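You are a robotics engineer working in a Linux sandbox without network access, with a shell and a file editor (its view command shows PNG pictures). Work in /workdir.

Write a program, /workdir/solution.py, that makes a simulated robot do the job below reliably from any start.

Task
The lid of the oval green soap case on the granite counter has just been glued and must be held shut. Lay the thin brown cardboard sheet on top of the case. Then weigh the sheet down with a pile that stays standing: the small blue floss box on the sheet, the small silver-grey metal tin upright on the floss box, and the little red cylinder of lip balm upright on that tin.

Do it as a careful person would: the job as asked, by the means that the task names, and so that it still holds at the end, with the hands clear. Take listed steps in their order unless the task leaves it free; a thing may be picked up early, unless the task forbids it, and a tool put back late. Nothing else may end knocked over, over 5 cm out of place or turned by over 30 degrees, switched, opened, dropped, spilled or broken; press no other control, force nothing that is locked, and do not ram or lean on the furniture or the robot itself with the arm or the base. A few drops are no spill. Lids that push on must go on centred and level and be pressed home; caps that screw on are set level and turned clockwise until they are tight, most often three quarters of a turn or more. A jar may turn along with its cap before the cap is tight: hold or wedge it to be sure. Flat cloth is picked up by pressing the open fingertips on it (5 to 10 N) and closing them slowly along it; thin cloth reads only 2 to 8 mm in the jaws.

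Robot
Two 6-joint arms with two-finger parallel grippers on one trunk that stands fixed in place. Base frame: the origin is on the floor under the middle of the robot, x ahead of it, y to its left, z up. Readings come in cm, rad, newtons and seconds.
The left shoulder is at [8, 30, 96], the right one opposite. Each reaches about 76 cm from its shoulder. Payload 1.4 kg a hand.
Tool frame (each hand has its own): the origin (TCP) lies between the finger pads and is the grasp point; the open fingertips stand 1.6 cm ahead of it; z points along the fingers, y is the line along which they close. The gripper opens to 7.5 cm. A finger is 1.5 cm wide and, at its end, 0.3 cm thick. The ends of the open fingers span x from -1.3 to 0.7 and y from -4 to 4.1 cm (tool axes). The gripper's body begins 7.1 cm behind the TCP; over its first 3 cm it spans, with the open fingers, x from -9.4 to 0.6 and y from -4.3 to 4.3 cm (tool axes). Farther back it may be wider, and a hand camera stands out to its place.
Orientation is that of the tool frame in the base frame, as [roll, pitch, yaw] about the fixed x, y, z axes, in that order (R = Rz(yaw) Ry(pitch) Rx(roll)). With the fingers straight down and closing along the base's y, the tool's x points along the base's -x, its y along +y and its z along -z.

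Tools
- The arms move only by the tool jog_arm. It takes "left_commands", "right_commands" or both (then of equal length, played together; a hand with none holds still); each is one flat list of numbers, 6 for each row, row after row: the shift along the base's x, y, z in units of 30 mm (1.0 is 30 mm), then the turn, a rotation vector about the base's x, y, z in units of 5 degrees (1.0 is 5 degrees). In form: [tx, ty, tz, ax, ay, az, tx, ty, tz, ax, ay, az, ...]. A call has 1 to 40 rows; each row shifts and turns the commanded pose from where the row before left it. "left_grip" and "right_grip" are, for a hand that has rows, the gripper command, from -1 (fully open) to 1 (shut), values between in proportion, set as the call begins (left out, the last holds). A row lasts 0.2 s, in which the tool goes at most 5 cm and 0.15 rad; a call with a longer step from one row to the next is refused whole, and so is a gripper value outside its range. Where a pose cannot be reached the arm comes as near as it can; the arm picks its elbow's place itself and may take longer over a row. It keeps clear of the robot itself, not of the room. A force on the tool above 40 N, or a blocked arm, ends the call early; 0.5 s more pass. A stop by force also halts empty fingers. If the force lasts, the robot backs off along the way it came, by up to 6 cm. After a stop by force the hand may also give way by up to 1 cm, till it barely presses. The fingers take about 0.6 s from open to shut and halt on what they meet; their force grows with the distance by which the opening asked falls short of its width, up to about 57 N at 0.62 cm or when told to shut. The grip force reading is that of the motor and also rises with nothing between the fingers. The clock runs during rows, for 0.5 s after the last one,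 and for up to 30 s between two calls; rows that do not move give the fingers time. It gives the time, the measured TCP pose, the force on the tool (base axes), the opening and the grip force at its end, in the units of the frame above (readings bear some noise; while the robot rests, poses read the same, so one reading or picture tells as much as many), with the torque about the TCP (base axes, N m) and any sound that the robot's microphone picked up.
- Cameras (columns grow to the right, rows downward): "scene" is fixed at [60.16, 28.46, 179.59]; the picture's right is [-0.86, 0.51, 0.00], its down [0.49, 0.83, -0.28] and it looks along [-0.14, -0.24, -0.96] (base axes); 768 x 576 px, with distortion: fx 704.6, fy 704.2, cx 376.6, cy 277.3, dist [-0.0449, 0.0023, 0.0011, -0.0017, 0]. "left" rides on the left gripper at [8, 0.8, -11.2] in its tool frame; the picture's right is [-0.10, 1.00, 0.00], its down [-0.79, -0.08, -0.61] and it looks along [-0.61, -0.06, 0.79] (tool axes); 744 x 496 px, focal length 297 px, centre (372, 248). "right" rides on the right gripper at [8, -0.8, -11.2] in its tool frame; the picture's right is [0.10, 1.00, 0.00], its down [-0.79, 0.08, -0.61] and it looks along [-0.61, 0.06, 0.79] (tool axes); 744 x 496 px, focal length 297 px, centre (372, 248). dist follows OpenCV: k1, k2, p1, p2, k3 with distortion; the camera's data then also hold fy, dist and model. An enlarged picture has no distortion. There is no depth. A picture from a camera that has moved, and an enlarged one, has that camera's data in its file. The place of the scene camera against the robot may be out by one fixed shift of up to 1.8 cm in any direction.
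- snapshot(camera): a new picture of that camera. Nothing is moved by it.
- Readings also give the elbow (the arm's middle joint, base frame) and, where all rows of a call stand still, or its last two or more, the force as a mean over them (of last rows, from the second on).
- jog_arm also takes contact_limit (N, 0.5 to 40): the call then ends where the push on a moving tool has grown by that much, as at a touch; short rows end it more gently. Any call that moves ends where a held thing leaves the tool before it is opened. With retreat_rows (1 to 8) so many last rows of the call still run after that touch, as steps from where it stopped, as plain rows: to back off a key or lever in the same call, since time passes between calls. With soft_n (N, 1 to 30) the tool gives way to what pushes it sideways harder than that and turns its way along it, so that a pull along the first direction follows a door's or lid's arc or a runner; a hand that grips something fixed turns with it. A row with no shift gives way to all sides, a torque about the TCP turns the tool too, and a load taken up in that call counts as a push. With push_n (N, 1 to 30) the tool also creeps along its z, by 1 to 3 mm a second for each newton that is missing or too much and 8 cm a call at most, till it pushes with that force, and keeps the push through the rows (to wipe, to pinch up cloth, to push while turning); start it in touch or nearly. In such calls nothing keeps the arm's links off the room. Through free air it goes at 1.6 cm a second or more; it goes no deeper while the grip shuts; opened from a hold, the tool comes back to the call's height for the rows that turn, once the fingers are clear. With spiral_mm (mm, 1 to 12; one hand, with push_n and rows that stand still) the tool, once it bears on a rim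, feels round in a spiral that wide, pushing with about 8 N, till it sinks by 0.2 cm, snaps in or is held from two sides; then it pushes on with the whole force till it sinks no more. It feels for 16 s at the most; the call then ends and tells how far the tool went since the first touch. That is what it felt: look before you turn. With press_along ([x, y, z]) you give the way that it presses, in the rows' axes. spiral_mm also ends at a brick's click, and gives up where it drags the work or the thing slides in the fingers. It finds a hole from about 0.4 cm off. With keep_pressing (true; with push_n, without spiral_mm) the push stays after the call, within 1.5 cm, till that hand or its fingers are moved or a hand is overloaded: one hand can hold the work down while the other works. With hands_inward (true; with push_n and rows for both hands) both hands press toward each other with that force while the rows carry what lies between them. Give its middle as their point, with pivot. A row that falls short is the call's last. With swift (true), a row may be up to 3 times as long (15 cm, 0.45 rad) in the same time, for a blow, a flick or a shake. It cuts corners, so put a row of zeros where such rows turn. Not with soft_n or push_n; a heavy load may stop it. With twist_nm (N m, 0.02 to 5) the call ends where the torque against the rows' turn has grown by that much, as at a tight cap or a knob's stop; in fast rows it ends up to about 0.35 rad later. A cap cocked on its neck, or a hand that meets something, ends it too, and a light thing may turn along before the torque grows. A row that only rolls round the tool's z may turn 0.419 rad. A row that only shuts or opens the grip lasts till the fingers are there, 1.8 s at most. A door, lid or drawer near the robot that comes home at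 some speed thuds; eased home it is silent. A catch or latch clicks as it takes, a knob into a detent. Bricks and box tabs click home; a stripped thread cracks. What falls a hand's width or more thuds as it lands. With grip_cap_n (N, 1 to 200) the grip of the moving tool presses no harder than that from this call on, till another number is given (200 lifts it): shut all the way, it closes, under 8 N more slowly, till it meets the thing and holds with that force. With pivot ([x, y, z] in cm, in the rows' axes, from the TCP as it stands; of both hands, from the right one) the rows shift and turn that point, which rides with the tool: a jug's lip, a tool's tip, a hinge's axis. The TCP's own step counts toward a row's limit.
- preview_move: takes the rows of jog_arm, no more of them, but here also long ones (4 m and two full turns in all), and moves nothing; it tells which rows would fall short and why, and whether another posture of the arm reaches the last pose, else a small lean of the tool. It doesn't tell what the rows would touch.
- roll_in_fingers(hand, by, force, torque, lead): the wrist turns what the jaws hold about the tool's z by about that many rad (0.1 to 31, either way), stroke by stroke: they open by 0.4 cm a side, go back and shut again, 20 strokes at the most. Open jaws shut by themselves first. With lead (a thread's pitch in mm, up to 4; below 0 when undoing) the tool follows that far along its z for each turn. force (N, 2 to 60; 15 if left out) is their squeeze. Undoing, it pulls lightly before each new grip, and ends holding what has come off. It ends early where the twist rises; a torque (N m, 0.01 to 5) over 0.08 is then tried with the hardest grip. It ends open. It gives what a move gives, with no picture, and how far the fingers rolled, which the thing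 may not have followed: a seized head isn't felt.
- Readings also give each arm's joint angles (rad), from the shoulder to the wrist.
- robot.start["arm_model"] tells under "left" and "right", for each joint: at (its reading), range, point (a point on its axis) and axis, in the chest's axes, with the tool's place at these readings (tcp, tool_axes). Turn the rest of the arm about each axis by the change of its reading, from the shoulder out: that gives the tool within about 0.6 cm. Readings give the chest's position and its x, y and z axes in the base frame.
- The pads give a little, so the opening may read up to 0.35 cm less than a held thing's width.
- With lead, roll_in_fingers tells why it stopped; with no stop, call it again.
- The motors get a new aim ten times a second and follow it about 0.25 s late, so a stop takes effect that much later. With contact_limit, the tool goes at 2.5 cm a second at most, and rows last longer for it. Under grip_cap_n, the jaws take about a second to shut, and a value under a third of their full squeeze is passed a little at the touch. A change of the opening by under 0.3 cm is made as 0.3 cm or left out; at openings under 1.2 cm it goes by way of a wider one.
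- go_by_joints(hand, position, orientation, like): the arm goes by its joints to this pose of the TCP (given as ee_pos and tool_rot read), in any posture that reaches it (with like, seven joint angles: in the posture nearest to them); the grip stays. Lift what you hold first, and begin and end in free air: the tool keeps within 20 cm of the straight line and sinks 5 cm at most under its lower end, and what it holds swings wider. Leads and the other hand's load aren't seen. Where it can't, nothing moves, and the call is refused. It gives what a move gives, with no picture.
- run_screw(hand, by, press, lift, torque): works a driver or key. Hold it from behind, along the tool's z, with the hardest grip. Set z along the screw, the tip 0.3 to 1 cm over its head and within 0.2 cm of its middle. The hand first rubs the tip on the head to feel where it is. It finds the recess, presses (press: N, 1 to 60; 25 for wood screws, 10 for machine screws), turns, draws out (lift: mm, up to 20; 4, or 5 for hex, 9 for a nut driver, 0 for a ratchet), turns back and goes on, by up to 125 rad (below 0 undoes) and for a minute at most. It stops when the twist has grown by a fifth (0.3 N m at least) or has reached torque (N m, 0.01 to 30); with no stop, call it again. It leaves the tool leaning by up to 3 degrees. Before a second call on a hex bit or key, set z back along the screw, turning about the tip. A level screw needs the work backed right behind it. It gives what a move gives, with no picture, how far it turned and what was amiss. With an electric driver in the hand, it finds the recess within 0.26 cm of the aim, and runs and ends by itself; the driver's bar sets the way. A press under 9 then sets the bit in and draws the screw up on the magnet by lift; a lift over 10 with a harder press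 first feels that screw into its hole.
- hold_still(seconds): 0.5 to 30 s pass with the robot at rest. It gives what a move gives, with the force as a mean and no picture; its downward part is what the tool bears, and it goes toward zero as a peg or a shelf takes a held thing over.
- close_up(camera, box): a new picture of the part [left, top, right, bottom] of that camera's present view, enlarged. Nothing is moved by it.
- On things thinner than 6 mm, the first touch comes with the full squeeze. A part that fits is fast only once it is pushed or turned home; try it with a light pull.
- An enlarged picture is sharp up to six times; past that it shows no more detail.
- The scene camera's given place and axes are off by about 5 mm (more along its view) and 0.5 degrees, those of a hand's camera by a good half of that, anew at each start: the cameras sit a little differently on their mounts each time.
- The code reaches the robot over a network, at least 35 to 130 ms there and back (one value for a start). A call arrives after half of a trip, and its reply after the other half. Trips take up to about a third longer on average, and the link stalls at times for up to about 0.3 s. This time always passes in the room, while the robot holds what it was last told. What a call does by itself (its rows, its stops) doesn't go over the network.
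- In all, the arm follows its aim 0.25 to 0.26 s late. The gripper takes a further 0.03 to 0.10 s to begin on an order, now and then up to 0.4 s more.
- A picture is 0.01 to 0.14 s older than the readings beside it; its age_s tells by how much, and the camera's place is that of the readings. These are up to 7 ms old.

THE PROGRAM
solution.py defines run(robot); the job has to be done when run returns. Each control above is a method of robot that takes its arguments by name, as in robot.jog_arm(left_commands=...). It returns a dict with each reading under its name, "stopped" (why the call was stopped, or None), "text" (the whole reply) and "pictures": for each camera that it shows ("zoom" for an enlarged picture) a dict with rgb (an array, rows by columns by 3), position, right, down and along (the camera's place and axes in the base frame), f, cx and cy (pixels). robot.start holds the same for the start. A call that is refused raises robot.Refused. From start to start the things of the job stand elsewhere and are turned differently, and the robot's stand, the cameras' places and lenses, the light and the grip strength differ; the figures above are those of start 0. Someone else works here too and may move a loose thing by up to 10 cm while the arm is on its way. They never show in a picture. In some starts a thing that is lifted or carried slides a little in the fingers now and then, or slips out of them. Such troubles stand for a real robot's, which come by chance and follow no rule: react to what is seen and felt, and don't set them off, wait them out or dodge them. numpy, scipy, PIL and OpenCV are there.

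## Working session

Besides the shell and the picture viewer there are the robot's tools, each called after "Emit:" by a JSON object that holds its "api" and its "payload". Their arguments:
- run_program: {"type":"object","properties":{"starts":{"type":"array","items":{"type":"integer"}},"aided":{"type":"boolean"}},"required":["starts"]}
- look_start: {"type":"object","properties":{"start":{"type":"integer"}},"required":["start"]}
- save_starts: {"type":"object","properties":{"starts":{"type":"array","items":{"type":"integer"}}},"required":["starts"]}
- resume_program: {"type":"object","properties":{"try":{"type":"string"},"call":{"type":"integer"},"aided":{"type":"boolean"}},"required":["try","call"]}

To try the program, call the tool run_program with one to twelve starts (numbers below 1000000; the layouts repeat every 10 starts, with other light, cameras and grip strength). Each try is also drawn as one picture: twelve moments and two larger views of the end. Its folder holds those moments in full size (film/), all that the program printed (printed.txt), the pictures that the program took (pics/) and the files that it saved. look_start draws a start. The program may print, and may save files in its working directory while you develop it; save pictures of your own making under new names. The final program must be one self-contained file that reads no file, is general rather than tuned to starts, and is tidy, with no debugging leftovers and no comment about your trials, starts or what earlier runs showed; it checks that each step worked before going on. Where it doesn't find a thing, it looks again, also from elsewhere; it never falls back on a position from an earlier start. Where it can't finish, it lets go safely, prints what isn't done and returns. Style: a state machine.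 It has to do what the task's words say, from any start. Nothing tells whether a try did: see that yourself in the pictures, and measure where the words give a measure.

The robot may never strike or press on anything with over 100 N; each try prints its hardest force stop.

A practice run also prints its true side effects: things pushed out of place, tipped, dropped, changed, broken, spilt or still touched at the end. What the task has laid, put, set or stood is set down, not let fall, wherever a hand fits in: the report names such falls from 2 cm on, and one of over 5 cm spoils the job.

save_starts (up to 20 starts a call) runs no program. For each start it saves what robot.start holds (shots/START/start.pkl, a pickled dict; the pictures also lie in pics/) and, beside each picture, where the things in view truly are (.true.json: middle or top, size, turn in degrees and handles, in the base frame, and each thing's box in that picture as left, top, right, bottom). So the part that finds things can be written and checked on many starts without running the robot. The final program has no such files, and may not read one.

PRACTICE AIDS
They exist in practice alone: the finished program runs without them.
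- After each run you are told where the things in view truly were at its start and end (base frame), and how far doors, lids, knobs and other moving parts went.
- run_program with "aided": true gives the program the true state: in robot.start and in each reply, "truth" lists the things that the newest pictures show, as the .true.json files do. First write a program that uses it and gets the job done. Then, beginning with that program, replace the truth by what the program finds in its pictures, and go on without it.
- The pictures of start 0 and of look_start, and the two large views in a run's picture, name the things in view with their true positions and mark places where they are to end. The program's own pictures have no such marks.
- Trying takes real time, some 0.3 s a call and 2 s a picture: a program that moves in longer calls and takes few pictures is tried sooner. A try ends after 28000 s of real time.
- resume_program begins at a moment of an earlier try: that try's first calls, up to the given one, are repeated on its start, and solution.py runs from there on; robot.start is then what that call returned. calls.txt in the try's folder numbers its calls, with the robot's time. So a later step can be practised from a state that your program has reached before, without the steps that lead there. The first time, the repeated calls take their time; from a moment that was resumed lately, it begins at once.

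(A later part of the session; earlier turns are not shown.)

```bash
cd /workdir && ls && cat build.sh && wc -l src/* dev/debug.py && cat src/10_shapes.py src/20_vision.py
```

```text
__pycache__
build.sh
dev
pics
runs
shots
solution.py
src
src_013
start0
#!/bin/sh
cd /workdir && cat src/[0-9]*.py > solution.py
[ "$1" = dev ] && cat dev/debug.py >> solution.py
python3 -m py_compile solution.py && wc -l solution.py
  236 src/10_shapes.py
  293 src/20_vision.py
  162 src/30_counter.py
  266 src/40_arm.py
  296 src/50_planning.py
  443 src/60_job.py
   94 dev/debug.py
 1790 total
"""Hold the soap case's lid shut: lay the cardboard sheet on it and pile floss box, tin and lip balm on top.

Lengths are in cm and angles in rad. Places are kept in the scene camera's version of the base frame. Each hand
learns where it truly is in that frame by matching its camera's pictures to the pattern of the granite.
"""
import copy
from collections import namedtuple
from contextlib import suppress
from enum import Enum, auto
from functools import cache, cached_property
from itertools import product

import cv2
import numpy as np
from scipy.optimize import least_squares
from scipy.spatial import ConvexHull
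from scipy.spatial.distance import cdist
from scipy.spatial.transform import Rotation

DEG = np.pi / 180
UP = np.array([0.0, 0.0, 1.0])


class Trouble(Exception):
    """A step did not go as planned."""


# ---------------------------------------------------------------- poses and shapes

def rotation(vector):
    return Rotation.from_rotvec(vector).as_matrix()


def turn_of(matrix):
    return Rotation.from_matrix(matrix).as_rotvec()


def heading(vector):
    return np.arctan2(vector[..., 1], vector[..., 0])


def level(yaw):
    return np.stack([np.cos(yaw), np.sin(yaw), np.zeros_like(yaw)], -1)


def combinations(*choices):
    """Every combination of the choices, as one array for each of them."""
    return [values.ravel() for values in np.meshgrid(*choices, indexing="ij")]


class Pose(namedtuple("Pose", "p R")):
    """A rigid frame, or an array of them: origin p, axes in the columns of R."""

    def __call__(self, points):
        return points @ self.R.swapaxes(-1, -2) + (self.p[..., None, :] if np.ndim(points) > 1 else self.p)

    def __matmul__(self, other):
        return Pose((self.R @ other.p[..., None])[..., 0] + self.p, self.R @ other.R)

    def inverse(self):
        back = self.R.swapaxes(-1, -2)
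        return Pose(-(back @ self.p[..., None])[..., 0], back)

    def at(self, index):
        return Pose(self.p[index], self.R[index])

    def shifted(self, shift):
        return Pose(self.p + shift, self.R)

    def twisted(self, twist):
        """Shifted by the first half of the twist and turned about its own origin by the second."""
        return Pose(self.p + twist[..., :3], rotation(twist[..., 3:]) @ self.R)

    def twist_to(self, other):
        return np.concatenate([other.p - self.p, turn_of(other.R @ self.R.swapaxes(-1, -2))], -1)

    @property
    def tilt(self):
        return np.arccos(np.clip(self.R[..., 2, 2], -1, 1))


def lever(arms):
    """Matrices that carry a twist over to a point that lies `arms` from its origin."""
    out = np.tile(np.eye(6), (*arms.shape[:-1], 1, 1))
    out[..., :3, 3:] = np.cross(arms[..., None, :], np.eye(3))
    return out


def standing(position, yaw=0.0):
    return Pose(np.array(position, float), rotation(np.multiply.outer(yaw, UP)))


def aimed(position, yaw, pitch, roll=0.0):
    """Tool pose whose fingers point `pitch` up from straight down, toward `yaw`."""
    angles = np.stack(np.broadcast_arrays(yaw, np.pi - pitch, roll), -1)
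    axes = Rotation.from_euler("ZYZ", angles).as_matrix()
    return Pose(np.broadcast_to(position, angles.shape).astype(float), axes)


ORIGIN = standing((0, 0, 0))


class Solid:
    """A convex body, given by its corners."""

    def __init__(self, corners):
        self.corners = np.array(corners, float)
        self.hull = ConvexHull(self.corners)
        self.planes = np.unique(self.hull.equations.round(4), axis=0)
        self.middle = (self.corners.min(0) + self.corners.max(0)) / 2
        self.radius = np.linalg.norm(self.corners - self.middle, axis=1).max()

    def distance(self, points):
        """Lower bound of the distance from points in the body's frame; negative inside."""
        return (points @ self.planes[:, :3].T + self.planes[:, 3]).max(-1)

    @cached_property
    def skin(self):
        """Points, about a centimetre apart, along the body's edges and across its faces."""
        starts, ends = (self.corners[np.roll(self.hull.simplices, k, 1).ravel()] for k in (0, 1))
        points = np.concatenate([np.linspace(a, b, 2 + int(np.linalg.norm(b - a))) for a, b in zip(starts, ends)])
        points = points[np.argsort(-np.linalg.norm(points - self.middle, axis=1))]
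        return points[np.unique(np.floor((points - self.middle) / 1.3), axis=0, return_index=True)[1]]

    def near_side(self, eye):
        """The part of the body that is spanned by the sides which an eye, in the body's frame, looks at."""
        planes = self.hull.equations
        seen = (planes[:, :3] @ eye + planes[:, 3] > 0) & (np.abs(planes[:, 2]) < 0.9)
        return Solid(self.corners[np.unique(self.hull.simplices[seen])])

    def hides(self, eye, points):
        """Whether the body lies between the eye and each point, all in the body's frame."""
        start = self.planes[:, :3] @ eye + self.planes[:, 3]
        rate = (points - eye) @ self.planes[:, :3].T
        crossing = -start / np.where(np.abs(rate) < 1e-9, 1e-9, rate)
        enter = np.where(rate < 0, crossing, 0).max(1)
        leave = np.where(rate >= 0, crossing, 1).min(1)
        return enter < leave


def block(xs, ys, zs):
    return Solid([(x, y, z) for x in xs for y in ys for z in zs])


def lathe(half_x, half_y, profile, sides=32):
    """Oval body from (relative radius, height) pairs."""
    angles = np.arange(sides) * 2 * np.pi / sides
    return Solid([(k * half_x * np.cos(a), k * half_y * np.sin(a), z) for k, z in profile for a in angles])


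def bevelled_block(half_x, half_y, height, bevel):
    insets = ((0, bevel, bevel), (bevel, 0, bevel), (bevel, bevel, 0))
    return Solid([(sx * (half_x - a), sy * (half_y - b), z) for a, b, c in insets
                  for sx in (-1, 1) for sy in (-1, 1) for z in (c, height - c)])


def can(radius, height, bevel):
    k = 1 - bevel / radius
    return lathe(radius, radius, [(k, 0), (1, bevel), (1, height - bevel), (k, height)])


# ---------------------------------------------------------------- the things of the job

def ramp(value, low, high):
    return np.clip((value - low) / (high - low), 0, 1)


def is_green(r, g, b):
    return ramp((g - np.maximum(r, b)) / (g + 15), 0.08, 0.25)


def is_blue(r, g, b):
    return ramp((b - np.maximum(r, g)) / (b + 15), 0.15, 0.38)


def is_blue_or_label(r, g, b):
    return np.maximum(is_blue(r, g, b), ramp((b - g) / (r + 15), -0.12, -0.05) * ramp(r, 90, 130))


def is_granite(r, g, b):
    return ramp((r - b) / (r + 15), 0.15, 0.3) * ramp(r - g, 0, 5)


def is_red(r, g, b):
    return ramp((r - np.maximum(g, b)) / (r + 15), 0.42, 0.58)


def is_cardboard(r, g, b):
    yellow, orange = (g - b) / (r + 15), (r - g) / (r + 15)
    return ramp(yellow, 0.17, 0.25) * ramp(orange, 0.05, 0.12) * ramp(orange, 0.42, 0.34) * ramp(r, 50, 80)


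def is_metal(r, g, b):
    top, bottom = np.maximum(np.maximum(r, g), b), np.minimum(np.minimum(r, g), b)
    return ramp((top - bottom) / (top + 30), 0.32, 0.2) * ramp(top, 215, 180) * ramp(top, 15, 35)


def is_dark(r, g, b):
    return ramp(np.maximum(np.maximum(r, g), b), 130, 90)


class Thing:
    """Something that is known by its shape and colour. Its origin is the middle of its foot.

    `top` lists the (solid, colour) patches that it shows from above, `topples` the axes about which it can fall
    over, and `grips` where to hold it: how high, and how far short of its middle. The top and the foot of a
    `glossy` thing only mirror their surroundings when they are seen at a grazing angle.
    """

    def __init__(self, name, solid, colour, top=None, glossy=False, round=False, topples=(), grips=()):
        self.name, self.solid, self.colour = name, solid, colour
        self.glossy, self.round, self.grips = glossy, round, grips
        self.size = np.ptp(solid.corners, axis=0)
        self.top = top or ((solid, colour),)
        self.flip = Pose(self.size[2] * UP, rotation([np.pi, 0, 0]))
        self.rests = [ORIGIN] + [self.resting(rotation(np.multiply(axis, np.pi / 2))) for axis in topples]

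    def resting(self, axes):
        """The pose in which the thing, turned like that, touches the level zero with its middle over the origin."""
        return Pose(-np.r_[axes[:2] @ self.solid.middle, (self.solid.corners @ axes[2]).min()], axes)

    def shows_yaw(self, pose):
        return not self.round or pose.tilt > 1


FLOSS_BOX = bevelled_block(2.9, 3.1, 3.0, 0.2)
CASE = Thing("soap case", lathe(6.45, 4.6, [(0.66, 0), (0.93, 1), (1, 2.35), (0.95, 3.35), (0.63, 4)]), is_green)
SHEET = Thing("cardboard sheet", block((-9.25, 9.25), (-5, 5), (0, 0.4)), is_cardboard)
FLOSS = Thing("floss box", FLOSS_BOX, is_blue, top=((FLOSS_BOX, is_blue), (FLOSS_BOX, is_blue_or_label)),
              glossy=True, topples=((1, 0, 0), (0, 1, 0)), grips=((1.9, 0), (2.3, 0), (2.3, 1.2)))
TIN = Thing("tin", can(2.4, 7.0, 0.15), is_metal, top=((lathe(2.4, 2.4, [(1, 6.85), (0.94, 7)]), is_metal),),
            glossy=True, round=True, topples=((0, 1, 0),), grips=((4.2, 0), (5.2, 0)))
BALM = Thing("lip balm", can(1.6, 6.0, 0.15), is_red,
             glossy=True, round=True, topples=((0, 1, 0),), grips=((3.6, 0), (4.5, 0)))
PILE = (CASE, SHEET, FLOSS, TIN, BALM)

# ---------------------------------------------------------------- pictures

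def white_balanced(image):
    """The image with the colour cast taken out that its pale tiles show."""
    pixels = image[::4, ::4].reshape(-1, 3)
    top = pixels.max(1)
    pale = (top > 120) & (top < 250) & (pixels.min(1) > 0.75 * top)
    if pale.mean() < 0.08:
        return image
    cast = np.median(pixels[pale] / top[pale, None], axis=0)
    return image * (cast.mean() / cast)


class View:
    """A picture, without distortion, and the pose of the camera that took it."""

    def __init__(self, picture):
        axes = Rotation.from_matrix(np.c_[picture["right"], picture["down"], picture["along"]]).as_matrix()
        self.pose = Pose(np.array(picture["position"], float), axes)
        self.K = np.array([[picture["f"], 0, picture["cx"] - 0.5],
                           [0, picture.get("fy", picture["f"]), picture["cy"] - 0.5], [0, 0, 1]])
        self.rgb = np.ascontiguousarray(picture["rgb"])
        if np.any(picture.get("dist", 0)):
            self.rgb = cv2.undistort(self.rgb, self.K, np.array(picture["dist"], float))
        self.size = self.rgb.shape[1::-1]
        self.smooth = white_balanced(cv2.GaussianBlur(self.rgb.astype(np.float32), (0, 0), 0.7))
        self.colours = {}

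    def colour(self, test):
        if test not in self.colours:
            self.colours[test] = test(*cv2.split(self.smooth)).astype(np.float32)
        return self.colours[test]

    def project(self, points):
        seen = (points - self.pose.p) @ self.pose.R @ self.K.T
        return seen[..., :2] / np.maximum(seen[..., 2:], 1.0)

    def shows(self, pixels, border=3):
        return np.all((pixels > border) & (pixels < np.array(self.size) - 1 - border), axis=-1)

    def rays(self, pixels):
        return (pixels - self.K[:2, 2]) / np.diag(self.K)[:2] @ self.pose.R[:, :2].T + self.pose.R[:, 2]

    def on_level(self, pixels, z):
        rays = self.rays(pixels)
        return self.pose.p + rays * ((z - self.pose.p[2]) / rays[:, 2:])


def sample(image, pixels):
    """Image values at a two-dimensional array of pixels."""
    pixels = pixels.astype(np.float32)
    return cv2.remap(image, pixels[..., 0], pixels[..., 1], cv2.INTER_LINEAR, borderMode=cv2.BORDER_REPLICATE)


def hidden(view, points, blockers):
    out = ~view.shows(view.project(points))
    for solid, pose in blockers:
        local = pose.inverse()
        out |= solid.hides(local(view.pose.p), local(points))
    return out


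def outline(view, solid, pose, count=140):
    """Evenly spaced points of a body's outline in a view, with their outward directions in the picture."""
    corners = pose(solid.corners)
    pixels = view.project(corners)
    order = cv2.convexHull(pixels.astype(np.float32), returnPoints=False)[:, 0]
    corners, pixels = corners[order], pixels[order]
    edges = np.roll(pixels, -1, 0) - pixels
    lengths = np.linalg.norm(edges, axis=1) + 1e-9
    ends = np.cumsum(lengths)
    along = (np.arange(count) + 0.5) * ends[-1] / count
    k = np.searchsorted(ends, along)
    share = 1 - (ends[k] - along) / lengths[k]
    points = corners[k] + share[:, None] * (np.roll(corners, -1, 0) - corners)[k]
    return points, (edges[:, ::-1] * [1, -1] / lengths[:, None])[k]


def edge_profiles(view, colour, pixels, normals, offsets):
    """How much each place along each normal looks like the edge of something of that colour."""
    at = pixels[:, None] + offsets[:, None] * normals[:, None]
    across = normals[:, None]
    along = across[..., ::-1] * [1, -1]
    step = sum(sample(view.smooth, at + 0.7 * across + k * along) - sample(view.smooth, at - 0.7 * across + k * along)
               for k in (-1.2, 0, 1.2)) / 3
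    strength = np.linalg.norm(step, axis=-1)
    inside, outside = (sample(view.colour(colour), at + k * across) for k in (-2.5, 2.5))
    return strength, strength / (strength + 20) * (0.2 + 0.8 * inside) * (1 - 0.7 * outside)


def patches(view, thing, pose):
    """The coloured patches by which a thing is known from where the view is taken."""
    eye = pose.inverse()(view.pose.p)
    height, away = eye[2] - thing.size[2] / 2, np.hypot(*eye[:2])
    if height > 1.13 * away:
        return thing.top
    grazed = thing.glossy and away > thing.solid.radius and abs(height) < thing.size[2] / 2 + 0.25 * away
    return ((thing.solid.near_side(eye) if grazed else thing.solid, thing.colour),)


def coverage(view, solid, colour, pose, blockers):
    """The colour at the visible ones of 160 points spread over a silhouette."""
    rim, _ = outline(view, solid, pose, 40)
    middle = pose(solid.middle)
    points = np.concatenate([middle + k * (rim - middle) for k in (0.25, 0.5, 0.7, 0.85)])
    return sample(view.colour(colour), view.project(points)[None])[0][~hidden(view, points, blockers)]


class Fit(namedtuple("Fit", "pose edge colour visible")):
    """A pose, and the shares of its visible outline on edges, of its visible area in colour, and of its area in view."""

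    @property
    def merit(self):
        return (self.edge + 0.5 * self.colour) * min(1, self.visible / 0.4)

    @property
    def good(self):
        return self.edge > 0.4 and self.colour > 0.4 and self.visible > 0.25

    @property
    def gone(self):
        return self.visible > 0.5 and (self.colour < 0.35 or self.edge < 0.2)


def freedom(shift, turn=(0, 0, 0), axes=np.eye(3)):
    """Twists, as columns, by which a pose is uncertain: so much along and about each of the given axes."""
    twists = np.kron(np.eye(2), axes) * np.r_[shift, turn]
    return twists[:, np.any(twists, axis=0)]


def fit_outline(group, views, free, blockers=()):
    """Move a group of (thing, pose) as one, by up to 2.5 times `free`, till its outlines lie on edges in the views.

    `blockers` are the other (solid, pose) pairs that may hide it. The fit tells the pose of the first thing.
    """
    guess = group[0][1]
    rng = np.random.default_rng(0)
    amount, edge = np.zeros(free.shape[1]), 0.0

    def sights(anchor):
        placed = [(thing, anchor @ guess.inverse() @ pose) for thing, pose in group]
        for view in views:
            for thing, pose in placed:
                others = [(other.solid, at) for other, at in placed if other is not thing] + list(blockers)
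                for solid, colour in patches(view, thing, pose):
                    yield view, solid, colour, pose, others

    for scope in (2.5, 0.8, 0, 0, 0):
        anchor = guess.twisted(free @ amount)
        rates, lines = [], []
        for view, solid, colour, pose, others in sights(anchor):
            points, normals = outline(view, solid, pose)
            visible = ~hidden(view, points, others)
            points, normals = points[visible], normals[visible]
            if len(points):
                pixels = view.project(points)
                moved = points + 0.01 * (free[:3].T[:, None] + np.cross(free[3:].T[:, None], points - anchor.p))
                rates.append(100 * np.einsum("kni,ni->nk", view.project(moved) - pixels, normals))
                lines.append((view, colour, pixels, normals))
        if sum(map(len, rates)) < 15:
            return Fit(guess, 0.0, 0.0, 0.0)
        rates = np.concatenate(rates)
        reach = np.ceil(min(80, 2.5 + scope * np.linalg.norm(rates, axis=1).max()))
        offsets = np.arange(-reach, reach + 0.1, 0.5)
        strength, score = map(np.concatenate, zip(*(edge_profiles(*line, offsets) for line in lines)))
        if scope:
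            amount = amount + coarse_step(score, rates, reach, scope, amount, rng)
        else:
            step, edge = fine_step(strength, score, rates, offsets, amount)
            amount = amount + step
    anchor = guess.twisted(free @ amount)
    seen = [coverage(*sight) for sight in sights(anchor)]
    colours = np.concatenate(seen)
    return Fit(anchor, edge, colours.sum() / max(len(colours), 1), max(map(len, seen)) / 160)


def coarse_step(score, rates, reach, scope, amount, rng):
    """Random search, narrowing round the best trials, for the step that puts most outline points on edges."""
    rows, size = np.arange(len(rates)), rates.shape[1]
    trials = rng.uniform(-scope, scope, (3000, size))
    for blur in (0.25, 0.12, 0.05, 0.02):
        width = np.clip(blur * reach, 1.0, 8.0)
        soft = cv2.GaussianBlur(cv2.dilate(score, np.ones((1, int(width) | 1))), (0, 1), width)
        index = np.clip(np.rint(2 * (trials @ rates.T + reach)).astype(int), 0, score.shape[1] - 1)
        merit = soft[rows, index].mean(1) - 0.002 * ((trials + amount) ** 2).sum(1)
        best = trials[np.argsort(-merit)[:40]]
        trials = np.repeat(best, 40, 0) + rng.normal(0, 0.6 * blur * scope, (1600, size))
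        trials[:40] = best
    return best[0]


def fine_step(strength, score, rates, offsets, amount):
    """Robust least-squares step onto the nearest edges, and the share of the outline that then lies on one."""
    rows = np.arange(len(rates))
    peak = np.clip(score.argmax(1), 2, len(offsets) - 3)
    around = peak[:, None] + np.arange(-2, 3)
    near = strength[rows[:, None], around]
    near = near - near.min(1, keepdims=True) + 1e-6
    target = (near * offsets[around]).sum(1) / near.sum(1)
    found, step = score[rows, peak], np.zeros_like(amount)
    for _ in range(4):
        weighted = rates.T * found / (1 + (target - rates @ step) ** 2 / 0.5)
        step = np.linalg.solve(weighted @ rates + np.eye(len(amount)), weighted @ target - amount)
    return step, np.mean((found > 0.12) & (np.abs(target - rates @ step) < 1.2))


def contrast(view, thing, pose):
    """Share of the right colour within a thing's last patch, less that in a band round it; the first need only show."""
    band = max(2, int(0.8 * view.K[0, 0] / np.linalg.norm(pose.p - view.pose.p)))
    merits = []
    for solid, colour in patches(view, thing, pose):
        hull = cv2.convexHull(view.project(pose(solid.corners)).astype(np.float32))[:, 0]
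        low = np.maximum(hull.min(0).astype(int) - band, 0)
        high = np.minimum(hull.max(0).astype(int) + band + 1, view.size)
        if np.any(high - low < 3):
            return -1.0
        inside = np.zeros((high - low)[::-1], np.uint8)
        cv2.fillConvexPoly(inside, np.rint(4 * (hull - low)).astype(np.int32), 1, shift=2)
        ring = cv2.dilate(inside, np.ones((2 * band + 1,) * 2, np.uint8)) - inside
        patch = view.colour(colour)[low[1]:high[1], low[0]:high[0]]
        merits.append((patch * inside).sum() / max(cv2.contourArea(hull), inside.sum(), 1) - cv2.mean(patch, ring)[0])
    return min(2.5 * merits[0], merits[-1])


def candidates(view, thing, spots, rest, count=4):
    """The best few poses of a thing that rests as `rest` does, turned about the vertical, at one of `spots`."""
    spots = spots[view.shows(view.project(spots))]
    if not len(spots):
        return
    solid, colour = patches(view, thing, standing(np.median(spots, axis=0)) @ rest)[0]
    pixels = view.project(spots + UP * rest(solid.middle)[2])
    scale = solid.radius * view.K[0, 0] / np.median(np.linalg.norm(spots - view.pose.p, axis=1))
    inner, outer = (sample(cv2.GaussianBlur(view.colour(colour), (0, 0), k * scale), pixels[None])[0]
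                    for k in (0.35, 1.0))
    promise = inner - 0.7 * outer
    yaws = np.arange(0, 180, 15) * DEG if thing.shows_yaw(rest) else [0.0]
    for _ in range(count):
        if promise.max() < 0.1:
            return
        away = np.linalg.norm((spots - spots[promise.argmax()]) * [1, 1, 10], axis=1)
        promise[away < 4] = 0
        poses = [standing(spot, yaw) @ rest for spot in spots[away < 2.2] for yaw in yaws]
        merits = [contrast(view, thing, pose) for pose in poses]
        if max(merits) > 0.2:
            yield poses[np.argmax(merits)]


def best_fit(thing, guesses, view, free, blockers):
    return max((fit_outline([(thing, guess)], [view], free, blockers) for guess in guesses), key=lambda fit: fit.merit)


def fit_resting(view, thing, pose, blockers, spread=0.5, rise=0.0):
    """Fit a thing that rests on something level at about `pose`."""
    free = freedom((spread, spread, rise), (0, 0, 0.2 * spread * thing.shows_yaw(pose)))
    free = lever(pose.p - pose(thing.solid.middle)) @ free
    guesses = [pose, pose @ standing((0, 0, 0), np.pi / 2)] if thing is FLOSS and pose.tilt < 1 else [pose]
    return best_fit(thing, guesses, view, free, blockers)


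def fit_load(view, thing, tool, seat, blockers):
    """Fit a thing in the fingers: about where it sat, unless it has clearly slid down or tipped."""
    pose, pinch = tool @ seat, tool.R[:, 1]
    down = tool.R[:, 2] if thing is SHEET else -UP

    def fit_from(way, turn, loose):
        guess = tool.twisted(np.r_[way * down, turn * pinch]) @ seat
        free = freedom((0.35 if loose else 0.1, 0.07, 0.35), (0.005, 0.045 * loose, 0.005),
                       np.c_[np.cross(pinch, down), pinch, down])
        return fit_outline([(thing, guess)], [view], lever(guess.p - tool.p) @ free, blockers)

    def worth(fit):
        change = pose.twist_to(fit.pose)
        return fit.merit - 0.04 * np.linalg.norm(change[:3]) - 0.3 * np.linalg.norm(change[3:])

    stayed = fit_from(0, 0, loose=thing is SHEET)
    if stayed.edge > 0.7:
        return stayed
    moved = max((fit_from(way, turn, True) for way in (0, 0.9, 1.8, 2.7) for turn in (0, -0.25, 0.25, -0.55, 0.55)),
                key=worth)
    return moved if worth(moved) - worth(stayed) > 0.05 + 0.5 * max(0, stayed.edge - 0.35) else stayed


def likeness(view, thing, fit):
    return fit.merit + contrast(view, thing, fit.pose) - 0.1 * fit.pose.tilt


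def search(view, thing, spots, blockers):
    """Fits of a thing in all the ways in which it may rest on one of `spots`, the likeliest first."""
    fits = [fit_resting(view, thing, guess, blockers)
            for rest in thing.rests for guess in candidates(view, thing, spots, rest)]
    fits = [fit for fit in fits if np.hypot(*(spots - fit.pose(thing.solid.middle))[:, :2].T).min() < 0.8]
    return sorted(fits, key=lambda fit: -likeness(view, thing, fit))
```

```bash
cd /workdir && cat src/30_counter.py src/40_arm.py
```

```text
# ---------------------------------------------------------------- the counter

def best_run(values):
    """The stretch of values with the largest sum."""
    sums = np.r_[0, np.cumsum(values)]
    stop = np.argmax(sums - np.minimum.accumulate(sums))
    return slice(np.argmin(sums[:stop + 1]), stop)


class Counter:
    """The counter top: its edges, a map of its granite, and the basin and clutter on it."""

    CELL = 0.08
    THICKNESS = 3.0

    def __init__(self, views, height, low, high):
        """Map the level `height` between the corners `low` and `high`; later views are laid over earlier ones."""
        self.z, self.origin = height, np.array(low, float)
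        self.cells = tuple(((np.array(high) - low) / self.CELL).astype(int))
        image = np.zeros((*self.cells[::-1], 3), np.float32)
        for view in views:
            seen = self.from_above(view, np.ones(view.rgb.shape[:2], np.float32)) > 0.999
            image[seen] = self.from_above(view, view.rgb)[seen]
        self.grey = cv2.cvtColor(image, cv2.COLOR_RGB2GRAY)
        self.granite = self.find_granite(self.from_above(views[0], views[0].smooth))
        if self.granite.sum() * self.CELL ** 2 < 200:
            raise Trouble("the counter is not in view")
        front = best_run(self.granite.sum(0) * self.CELL - 8).start
        rows = best_run(self.granite[:, front:front + int(35 / self.CELL)].sum(1) * self.CELL - 5)
        self.front, self.right = self.origin + self.CELL * np.array([front, rows.start])
        self.left = self.origin[1] + self.CELL * rows.stop
        self.corner = standing([self.front, self.right, self.z])
        self.slab = block((0, 90), (0, 90), (-self.THICKNESS, 0))
        self.granite &= self.on_top(self.grid(), 0.0)
        self.basin = self.find_basin()
        self.identified, self.clutter = {}, np.zeros(self.granite.shape)

    def homography(self, view):
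        """From cells of the map to pixels of the view."""
        corner = np.r_[self.origin, self.z] - view.pose.p
        return view.K @ view.pose.R.T @ np.c_[[self.CELL, 0, 0], [0, self.CELL, 0], corner]

    def from_above(self, view, image):
        flags = cv2.INTER_LINEAR | cv2.WARP_INVERSE_MAP
        return cv2.warpPerspective(image, self.homography(view), self.cells, flags=flags)

    def disc(self, diameter):
        return cv2.getStructuringElement(cv2.MORPH_ELLIPSE, (int(diameter / self.CELL) | 1,) * 2)

    def find_granite(self, image):
        """Mask of the brown, speckled parts of the map that hang together."""
        def blur(values, width):
            return cv2.GaussianBlur(values, (0, 0), width / self.CELL)

        slope = np.array(np.gradient(np.log(blur(self.grey, 0.15) + 25), self.CELL))
        slope /= np.maximum(1, np.linalg.norm(slope, axis=0) / 0.5)
        xx, xy, yy = (blur(slope[i] * slope[j], 0.6) for i, j in ((0, 0), (0, 1), (1, 1)))
        weakest = np.sqrt(np.maximum((xx + yy) / 2 - np.hypot((xx - yy) / 2, xy), 0))
        brown = is_granite(*cv2.split(blur(image, 0.4))) > 0.2
        mask = cv2.morphologyEx(((weakest > 0.19) & brown).astype(np.uint8), cv2.MORPH_CLOSE, self.disc(0.8))
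        mask = cv2.morphologyEx(mask, cv2.MORPH_OPEN, self.disc(2.2))
        _, labels, stats, _ = cv2.connectedComponentsWithStats(mask)
        large = np.nonzero(stats[:, cv2.CC_STAT_AREA] * self.CELL ** 2 > 25)[0][1:]
        return np.isin(labels, large).astype(np.uint8)

    def fit_edges(self, view, known):
        """Sharpen the front and right edges, where none of the `known` (thing, pose) pairs hides them."""
        far = [block((x, 200), (y, 200), (-5, 1)) for x, y in ((25, -20), (-20, self.left - self.right - 5))]
        blockers = [(part, self.corner) for part in far] + [(thing.solid, pose) for thing, pose in known]
        slab = Thing("counter", block((0, 40), (0, 60), (-self.THICKNESS, 0)), is_granite)
        self.corner = fit_outline([(slab, self.corner)], [view], freedom((0.6, 0.6, 0), (0, 0, 0.006)), blockers).pose
        self.front, self.right = self.corner.p[:2]

    def find_basin(self):
        """Middle and radius of the wide round gap in the granite that has the longest rim."""
        rim = self.grid()[self.granite > cv2.erode(self.granite, None)][::8]
        middles = self.grid(6)[self.granite[::6, ::6] == 0]
        middles = middles[self.on_top(middles, 10.0)]
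        distances = cdist(middles, rim)
        radii = distances.min(1)
        best = np.argmax((distances < radii[:, None] + 0.8).sum(1) * (radii > 10))
        return middles[best, :2], radii[best]

    def grid(self, step=1):
        columns, rows = np.meshgrid(*(np.arange(0, n, step) for n in self.cells))
        return np.dstack([self.origin + self.CELL * np.dstack([columns, rows]), np.full(rows.shape, self.z)])

    def on_top(self, points, margin):
        x, y = points[..., 0], points[..., 1]
        return (x > self.front + margin) & (y > self.right + margin) & (y < self.left - margin)

    def from_basin(self, points):
        middle, radius = self.basin
        return np.linalg.norm(points[..., :2] - middle, axis=-1) - radius

    def spots(self):
        """Places, close together, at which something may stand."""
        points = self.grid(8).reshape(-1, 3)
        return points[self.on_top(points, -1.0) & (self.from_basin(points) > 0)]

    def identify(self, view, thing, pose):
        """Whatever stands on the counter is clutter to keep clear of, till it is identified as a thing of the job."""
        self.identified.setdefault(thing, pose(thing.solid.corners))
        cover = np.zeros(view.rgb.shape[:2], np.uint8)
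        for corners in self.identified.values():
            cv2.fillConvexPoly(cover, cv2.convexHull(view.project(corners).astype(np.int32)), 1)
        free = cv2.dilate(self.from_above(view, cover), self.disc(3.0)) | self.granite
        grid = self.grid()
        clutter = ((free == 0) & self.on_top(grid, 0.5) & (self.from_basin(grid) > 1.0)).astype(np.uint8)
        clutter = cv2.morphologyEx(clutter, cv2.MORPH_OPEN, self.disc(3.0))
        self.clutter = cv2.distanceTransform(1 - clutter, cv2.DIST_L2, 5) * self.CELL

    def from_clutter(self, points):
        cell = np.clip(np.rint((points[..., :2] - self.origin) / self.CELL).astype(int), 0, np.array(self.cells) - 1)
        return self.clutter[cell[..., 1], cell[..., 0]]

    def place_camera(self, view, blockers, searches):
        """The true pose of a camera that sees the granite and its covariance, or None."""
        view = copy.copy(view)
        grey = cv2.cvtColor(view.rgb, cv2.COLOR_RGB2GRAY).astype(np.float32)
        for search in searches:
            expected, found = self.match_granite(view, grey, blockers, search)
            if len(found) < 20:
                return None
            _, agree = cv2.findHomography(expected, found, cv2.RANSAC, 2.5 if search > 20 else 1.5, maxIters=5000)
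            if agree is None or agree.sum() < 20:
                return None
            agree = agree.ravel() > 0
            points, found, guess = view.on_level(expected[agree], self.z), found[agree], view.pose

            def misses(twist):
                view.pose = guess.twisted(twist)
                return np.r_[(view.project(points) - found).ravel(), twist[:3] / 3, twist[3:] / 0.1]

            solved = least_squares(misses, np.zeros(6), loss="soft_l1")
            view.pose = guess.twisted(solved.x)
        return view.pose, 2.0 * np.linalg.inv(solved.jac.T @ solved.jac)

    def match_granite(self, view, grey, blockers, search):
        """Pixels at which patches of the map are expected in a view, and those at which they are found."""
        (width, height), half_x, half_y = view.size, 12, 8
        homography = self.homography(view)
        fine = cv2.warpPerspective(self.grey, [[3, 0, 1], [0, 3, 1], [0, 0, 1]] @ homography, (3 * width, 3 * height))
        drawn = cv2.resize(fine, view.size, interpolation=cv2.INTER_AREA)
        usable = cv2.warpPerspective(self.granite, homography, view.size, flags=cv2.INTER_NEAREST)
        usable = cv2.erode(usable, np.ones((2 * half_y - 3, 2 * half_x - 3), np.uint8), borderValue=0)
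        pixels = np.mgrid[half_x:width - half_x:12, half_y:height - half_y:8].reshape(2, -1).T
        pixels = pixels[(usable[pixels[:, 1], pixels[:, 0]] > 0) & (view.rays(pixels)[:, 2] < -0.1)]
        expected, found = [], []
        for x, y in pixels[~hidden(view, view.on_level(pixels, self.z), blockers)]:
            left, top = max(0, x - half_x - search), max(0, y - half_y - search)
            match = cv2.matchTemplate(grey[top:y + half_y + search + 1, left:x + half_x + search + 1],
                                      drawn[y - half_y:y + half_y + 1, x - half_x:x + half_x + 1], cv2.TM_CCOEFF_NORMED)
            _, best, _, (i, j) = cv2.minMaxLoc(match)
            if best > 0.55 and 0 < i < match.shape[1] - 1 and 0 < j < match.shape[0] - 1:
                before, after = match[[j, j - 1], [i - 1, i]], match[[j, j + 1], [i + 1, i]]
                between = 0.5 * (before - after) / np.minimum(before + after - 2 * best, -1e-6)
                expected.append((x, y))
                found.append(between + (left + half_x + i, top + half_y + j))
        return np.array(expected, float), np.array(found)


# ---------------------------------------------------------------- the arms

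WIDEST = 7.5
BLADE = np.array([(0.45, 0, 1.55), (0.45, 0.15, 1.55), (-0.6, 0, 1.55), (-0.6, 0.15, 1.55),
                  (0.8, 0, -4.9), (0.8, 2, -4.9), (-5.5, 0, -4.9), (-1, 2, -4.9)])
FINGERS = {side: Thing("finger", Solid(BLADE * [1, side, 1]), is_dark) for side in (1, -1)}
ROOTS = {side: block((-9.4, 0.7), (0, 2.4 * side), (-7.1, -4.9)) for side in (1, -1)}
RAIL = block((-9.4, 0.8), (-4.3, 4.3), (-9, -5))
MOTOR = Solid(lathe(1, 1, [(3, -9), (3.6, -15), (4.2, -18), (4.2, -27)], 8).corners - [4.45, 0, 0])
STALK = block((-1.5, 7.6), (-1.2, 1.2), (-12.4, -11.6))
CAMERA = block((-1, 1), (-1, 1), (-2, 0))
CUBE = block((-1, 1), (-1, 1), (-1, 1)).corners


def gripper(opening):
    """The (solid, pose) pairs of a gripper in its tool frame; the two blades come first."""
    jaws = {side: standing((0, side * opening / 2, 0)) for side in (1, -1)}
    return ([(FINGERS[side].solid, jaw) for side, jaw in jaws.items()]
            + [(ROOTS[side], jaw) for side, jaw in jaws.items()] + [(RAIL, ORIGIN)])


def span(twists):
    """Length of twists, a turn counting as the way of a point 25 cm from its axis."""
    return np.linalg.norm(twists * [1, 1, 1, 25, 25, 25], axis=-1)


class Chain:
    """An arm's kinematics, and a Kalman filter for how far its tool truly is from where the motors tell."""

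    # The causes of that error: shift, turn and scale of the map, offsets of the joints, shift and turn of the tool.
    SPREADS = np.repeat([2.0, 0.5 * DEG, 0.004, 3 * DEG, 0.4, 2 * DEG], [3, 3, 1, 6, 3, 3])
    SCATTER = np.diag(np.repeat([0.1, 0.2 * DEG], 3) ** 2)

    def __init__(self, model, chest):
        self.joints = np.any(model["axis"], axis=1)
        self.zero = np.array(model["at"])[self.joints]
        self.low, self.high = (np.array(model["range"])[self.joints] + [0.03, -0.03]).T
        self.points = np.array(model["point"])[self.joints] + chest
        self.axes = np.array(model["axis"])[self.joints]
        self.axes /= np.linalg.norm(self.axes, axis=1, keepdims=True)
        self.tool = Pose(model["tcp"] + chest, Rotation.from_matrix(np.transpose(model["tool_axes"])).as_matrix())
        upper, fore = np.diff(self.points[1:4], axis=0)
        self.low[2] = self.zero[2] - np.arccos(upper @ fore / np.linalg.norm(upper) / np.linalg.norm(fore)) + 0.3
        self.errors, self.doubts = np.zeros(len(self.SPREADS)), np.diag(self.SPREADS ** 2)

    def nominal(self, postures):
        """Tool poses as the motors tell them, their Jacobians, and the places of the joints."""
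        frame, pivots, axes = ORIGIN, [], []
        for point, axis, angles in zip(self.points, self.axes, (postures - self.zero).T):
            turn = rotation(np.multiply.outer(angles, axis))
            frame = frame @ Pose(point - turn @ point, turn)
            pivots.append(frame(point))
            axes.append(frame.R @ axis)
        tool, pivots, axes = frame @ self.tool, np.stack(pivots, -2), np.stack(axes, -2)
        return tool, np.concatenate([np.cross(axes, tool.p[..., None, :] - pivots), axes], -1).swapaxes(-1, -2), pivots

    def causes(self, tool, jacobian):
        """The twist of the tool that each cause of error brings about."""
        arms = tool.p - self.tool.p
        in_tool, scale = np.zeros_like(jacobian), np.zeros_like(jacobian[..., :1])
        in_tool[..., :3, :3] = in_tool[..., 3:, 3:] = tool.R
        scale[..., :3, 0] = arms
        return np.concatenate([lever(arms), scale, jacobian, in_tool], -1)

    def forward(self, postures):
        tool, jacobian, _ = self.nominal(postures)
        return tool.twisted(self.causes(tool, jacobian) @ self.errors)

    def facing(self, poses):
        """Postures that face an array of poses, from which to solve for them."""
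        postures = np.tile([0.0, 0.3, 1.7, 0.3, np.pi / 2, 0.0], (len(poses.p), 1))
        postures[:, 0] = self.axes[0, 2] * heading(poses.p - self.points[0])
        return postures

    def solve(self, poses, seed):
        """Postures for an array of poses, and how far each keeps from the joints' limits (-1: out of reach)."""
        weights = np.array([0.05, 0.05, 0.05, 1, 1, 1])
        postures = np.broadcast_to(seed, (len(poses.p), 6))
        for _ in range(30):
            tool, jacobian, _ = self.nominal(postures)
            miss = tool.twisted(self.causes(tool, jacobian) @ self.errors).twist_to(poses) * weights
            if np.abs(miss).max() < 2e-4:
                break
            jacobian = jacobian * weights[:, None]
            across = jacobian.swapaxes(1, 2)
            step = (across @ np.linalg.solve(jacobian @ across + 1e-3 * np.eye(6), miss[..., None]))[..., 0]
            step /= np.maximum(1, np.abs(step).max(1, keepdims=True) / 0.5)
            postures = np.clip(postures + step, self.low, self.high)
        slack = np.minimum(postures - self.low, self.high - postures).min(1)
        return postures, np.where(np.abs(miss).max(1) < 3e-3, slack, -1.0)

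    def doubt(self, postures):
        """Uncertainty of the true tool pose, as a span."""
        causes = self.causes(*self.nominal(postures)[:2])
        return span(np.sqrt(np.einsum("...ij,jk,...ik->...i", causes, self.doubts, causes)))

    def learn(self, posture, error, covariance):
        """Take in a measured error, unless it is at odds with the earlier ones."""
        causes = self.causes(*self.nominal(posture)[:2])
        surprise = error - causes @ self.errors
        trust = np.linalg.inv(causes @ self.doubts @ causes.T + covariance + self.SCATTER)
        if surprise @ trust @ surprise > 60:
            return False
        gain = self.doubts @ causes.T @ trust
        self.errors = self.errors + gain @ surprise
        self.doubts = self.doubts - gain @ causes @ self.doubts
        return True


class Arm(Chain):
    """One arm of the robot with its gripper and camera."""

    FRICTION = np.array([0.15, 0.62, 0.45, 0.35, 0.21, 0.21]) * DEG

    def __init__(self, robot, side):
        super().__init__(robot.start["arm_model"][side], np.array(robot.start["chest position"]))
        self.robot, self.side = robot, side
        self.shoulder = self.points[0]
        self.read(robot.start)
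        self.stated_mount = self.mount = self.reading.inverse() @ View(robot.start["pictures"][side]).pose
        self.aim, self.lead, self.load = self.posture, np.zeros(6), None

    def read(self, reply):
        self.posture = np.array(reply[f"{self.side}_joint angles"])[self.joints]
        axes = Rotation.from_euler("xyz", reply[f"{self.side}_tool_rot"]).as_matrix()
        self.reading = Pose(np.array(reply[f"{self.side}_ee_pos"]), axes)
        self.opening = reply[f"{self.side}_grip_width"]

    @property
    def pose(self):
        return self.reading.twisted(self.causes(*self.nominal(self.posture)[:2]) @ self.errors)

    def parts(self, opening):
        return gripper(opening) + [(MOTOR, ORIGIN), (STALK, ORIGIN), (CAMERA, self.mount)]

    def skin(self, opening, load=None):
        """Points on the hand and on a (thing, pose) in it, and the distance that each is to keep from all else."""
        points = np.concatenate([pose(solid.skin) for solid, pose in self.parts(opening)])
        margins = np.where(points[:, 2] > -0.5, 0.4, 0.8)
        if load:
            points = np.r_[points, load[1](load[0].solid.skin)]
        return points, np.r_[margins, np.full(len(points) - len(margins), 0.5)]

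    @property
    def empty(self):
        return self.load is None or self.opening < 0.5 * min(self.load[0].size) - 0.1

    def held(self):
        return [(self.load[0].solid, self.pose @ self.load[1])] if self.load else []

    def jaws(self):
        """What hides things from the hand's own camera."""
        tool = self.pose
        return [(solid, tool @ pose) for solid, pose in gripper(self.opening)]

    def bulk(self):
        """What hides things from the scene camera."""
        tool, pivots = self.pose, self.nominal(self.posture)[2]
        links = [Solid(np.r_[a + 4.5 * CUBE, b + 4.5 * CUBE]) for a, b in zip(pivots[1:4], pivots[2:5])]
        return [(solid, tool @ pose) for solid, pose in self.parts(self.opening)] + [(link, ORIGIN) for link in links]

    # ---- moving

    def jog(self, aims, **options):
        """Give the joints one aim after the other."""
        for first in range(0, len(aims), 39):
            part = aims[first:first + 39]
            tools = self.nominal(np.r_[[self.aim], part, part[-1:]])[0]
            rows = tools.at(np.s_[:-1]).twist_to(tools.at(np.s_[1:])) / np.repeat([3, 5 * DEG], 3)
            reply = self.robot.jog_arm(**{f"{self.side}_commands": rows.ravel().tolist()}, **options)
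            self.read(reply)
            self.aim = part[-1]
            if reply["stopped"] or "out of reach" in reply["text"]:
                self.aim, self.lead = self.posture, np.zeros(6)
                if "left the tool" in reply["text"]:
                    self.load = None
                raise Trouble(f"the {self.side} arm was stopped: {reply['stopped'] or 'out of reach'}")

    def trace(self, postures, step):
        """Postures along straight lines through the given ones, at most `step` apart and closer at both ends."""
        fine = np.concatenate([np.linspace(a, b, 12) for a, b in zip(postures, postures[1:])])
        tools = self.nominal(fine)[0]
        way = np.r_[0, np.cumsum(span(tools.at(np.s_[:-1]).twist_to(tools.at(np.s_[1:]))) + 1e-9)]
        count = np.arange(2 + int(way[-1] / step + min(2.0, way[-1] / step)))
        marks = np.r_[0, np.cumsum(np.minimum(3, 1 + np.minimum(count, count[::-1])))]
        return np.array([np.interp(marks * way[-1] / marks[-1], way, angles) for angles in fine.T]).T

    def follow(self, postures, step):
        """Go through postures, with each joint's aim ahead by as much as friction holds the joint back.

        The shoulder's friction grows with the stretch of the arm; FRICTION holds for half a metre.
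        """
        stretch = np.hypot(*(self.forward(postures[-1]).p - self.shoulder)[:2])
        aims, friction = [self.aim], self.FRICTION * [1, stretch / 50, 1, 1, 1, 1]
        for change in np.diff(self.trace(postures, step), axis=0):
            lead = np.clip(self.lead + 6 * change, -friction, friction)
            aims.append(np.clip(aims[-1] + change + lead - self.lead, self.low - 0.03, self.high + 0.03))
            self.lead = lead
        self.jog(np.array(aims[1:]))

    def slide(self, twist, step=0.6):
        """Move the tool in a straight line."""
        shares = np.linspace(0, 1, 2 + int(span(twist) / 2))
        poses = self.forward(self.posture).twisted(np.outer(shares, twist))
        self.follow(self.solve(poses, self.posture)[0], step)

    def settle(self, goal, tolerance=0.2):
        """Slide to a pose and take up what the soft joints leave of the way."""
        for _ in range(5):
            twist = self.pose.twist_to(goal)
            if np.abs(twist[:3]).max() < tolerance and np.abs(twist[3:]).max() < 0.1 * tolerance:
                return
            self.slide(twist)
        if np.linalg.norm(goal.p - self.pose.p) > tolerance + 0.6:
            raise Trouble(f"the {self.side} hand is held up")

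    def lower(self, goal):
        """Sink to a pose, or till the tool stays behind because its load is borne."""
        shortfall = 0.0
        for _ in range(8):
            twist, height = self.pose.twist_to(goal), self.pose.p[2]
            if -twist[2] < (0.45 if shortfall else 0.2) or shortfall > 0.8:
                return
            steer, sink = 0.6 * (twist[2] < -0.6), 0.08 - 0.6 * twist[2]
            self.slide(np.r_[steer * twist[:2], -sink, steer * twist[3:]], 0.3)
            sunk = height - self.pose.p[2]
            shortfall = shortfall + sink - sunk if sunk < 0.4 * sink else 0.0

    def open(self, opening=WIDEST):
        self.jog(self.aim[None], **{f"{self.side}_grip": float(np.clip(1 - 2 * opening / WIDEST, -1, 1))})

    def shut(self, force):
        self.jog(np.tile(self.aim, (6, 1)), grip_cap_n=force, **{f"{self.side}_grip": 1.0})

    # ---- seeing

    def look(self):
        view = View(self.robot.snapshot(camera=self.side)["pictures"][self.side])
        self.reading = view.pose @ self.stated_mount.inverse()
        view.pose = self.pose @ self.mount
        return view

    def find_fingers(self):
        """Correct the camera's place on the hand by where it sees the open fingers."""
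        views = [View(self.robot.start["pictures"][self.side]), self.look()]
        for view in views:
            view.pose = self.stated_mount
        fingers = [(FINGERS[side], standing((0, side * WIDEST / 2, 0))) for side in (1, -1)]
        fit = fit_outline(fingers, views, freedom([0.3] * 3, [0.005] * 3), gripper(WIDEST)[2:])
        if fit.edge > 0.35:
            self.mount = fingers[0][1] @ fit.pose.inverse() @ self.stated_mount

    def locate(self, view, counter, blockers):
        """Learn from the granite in a view that was just taken where the hand truly is."""
        searches = (60, 12, 4) if self.doubt(self.posture) > 2 else (24, 6) if self.doubt(self.posture) > 0.6 else (10, 4)
        placed = counter.place_camera(view, blockers + self.jaws() + self.held(), searches)
        if placed is None:
            return False
        camera, covariance = placed
        tool = camera @ self.mount.inverse()
        carry = lever(tool.p - camera.p)
        learnt = self.learn(self.posture, self.reading.twist_to(tool), carry @ covariance @ carry.T)
        view.pose = self.pose @ self.mount
        return learnt
```

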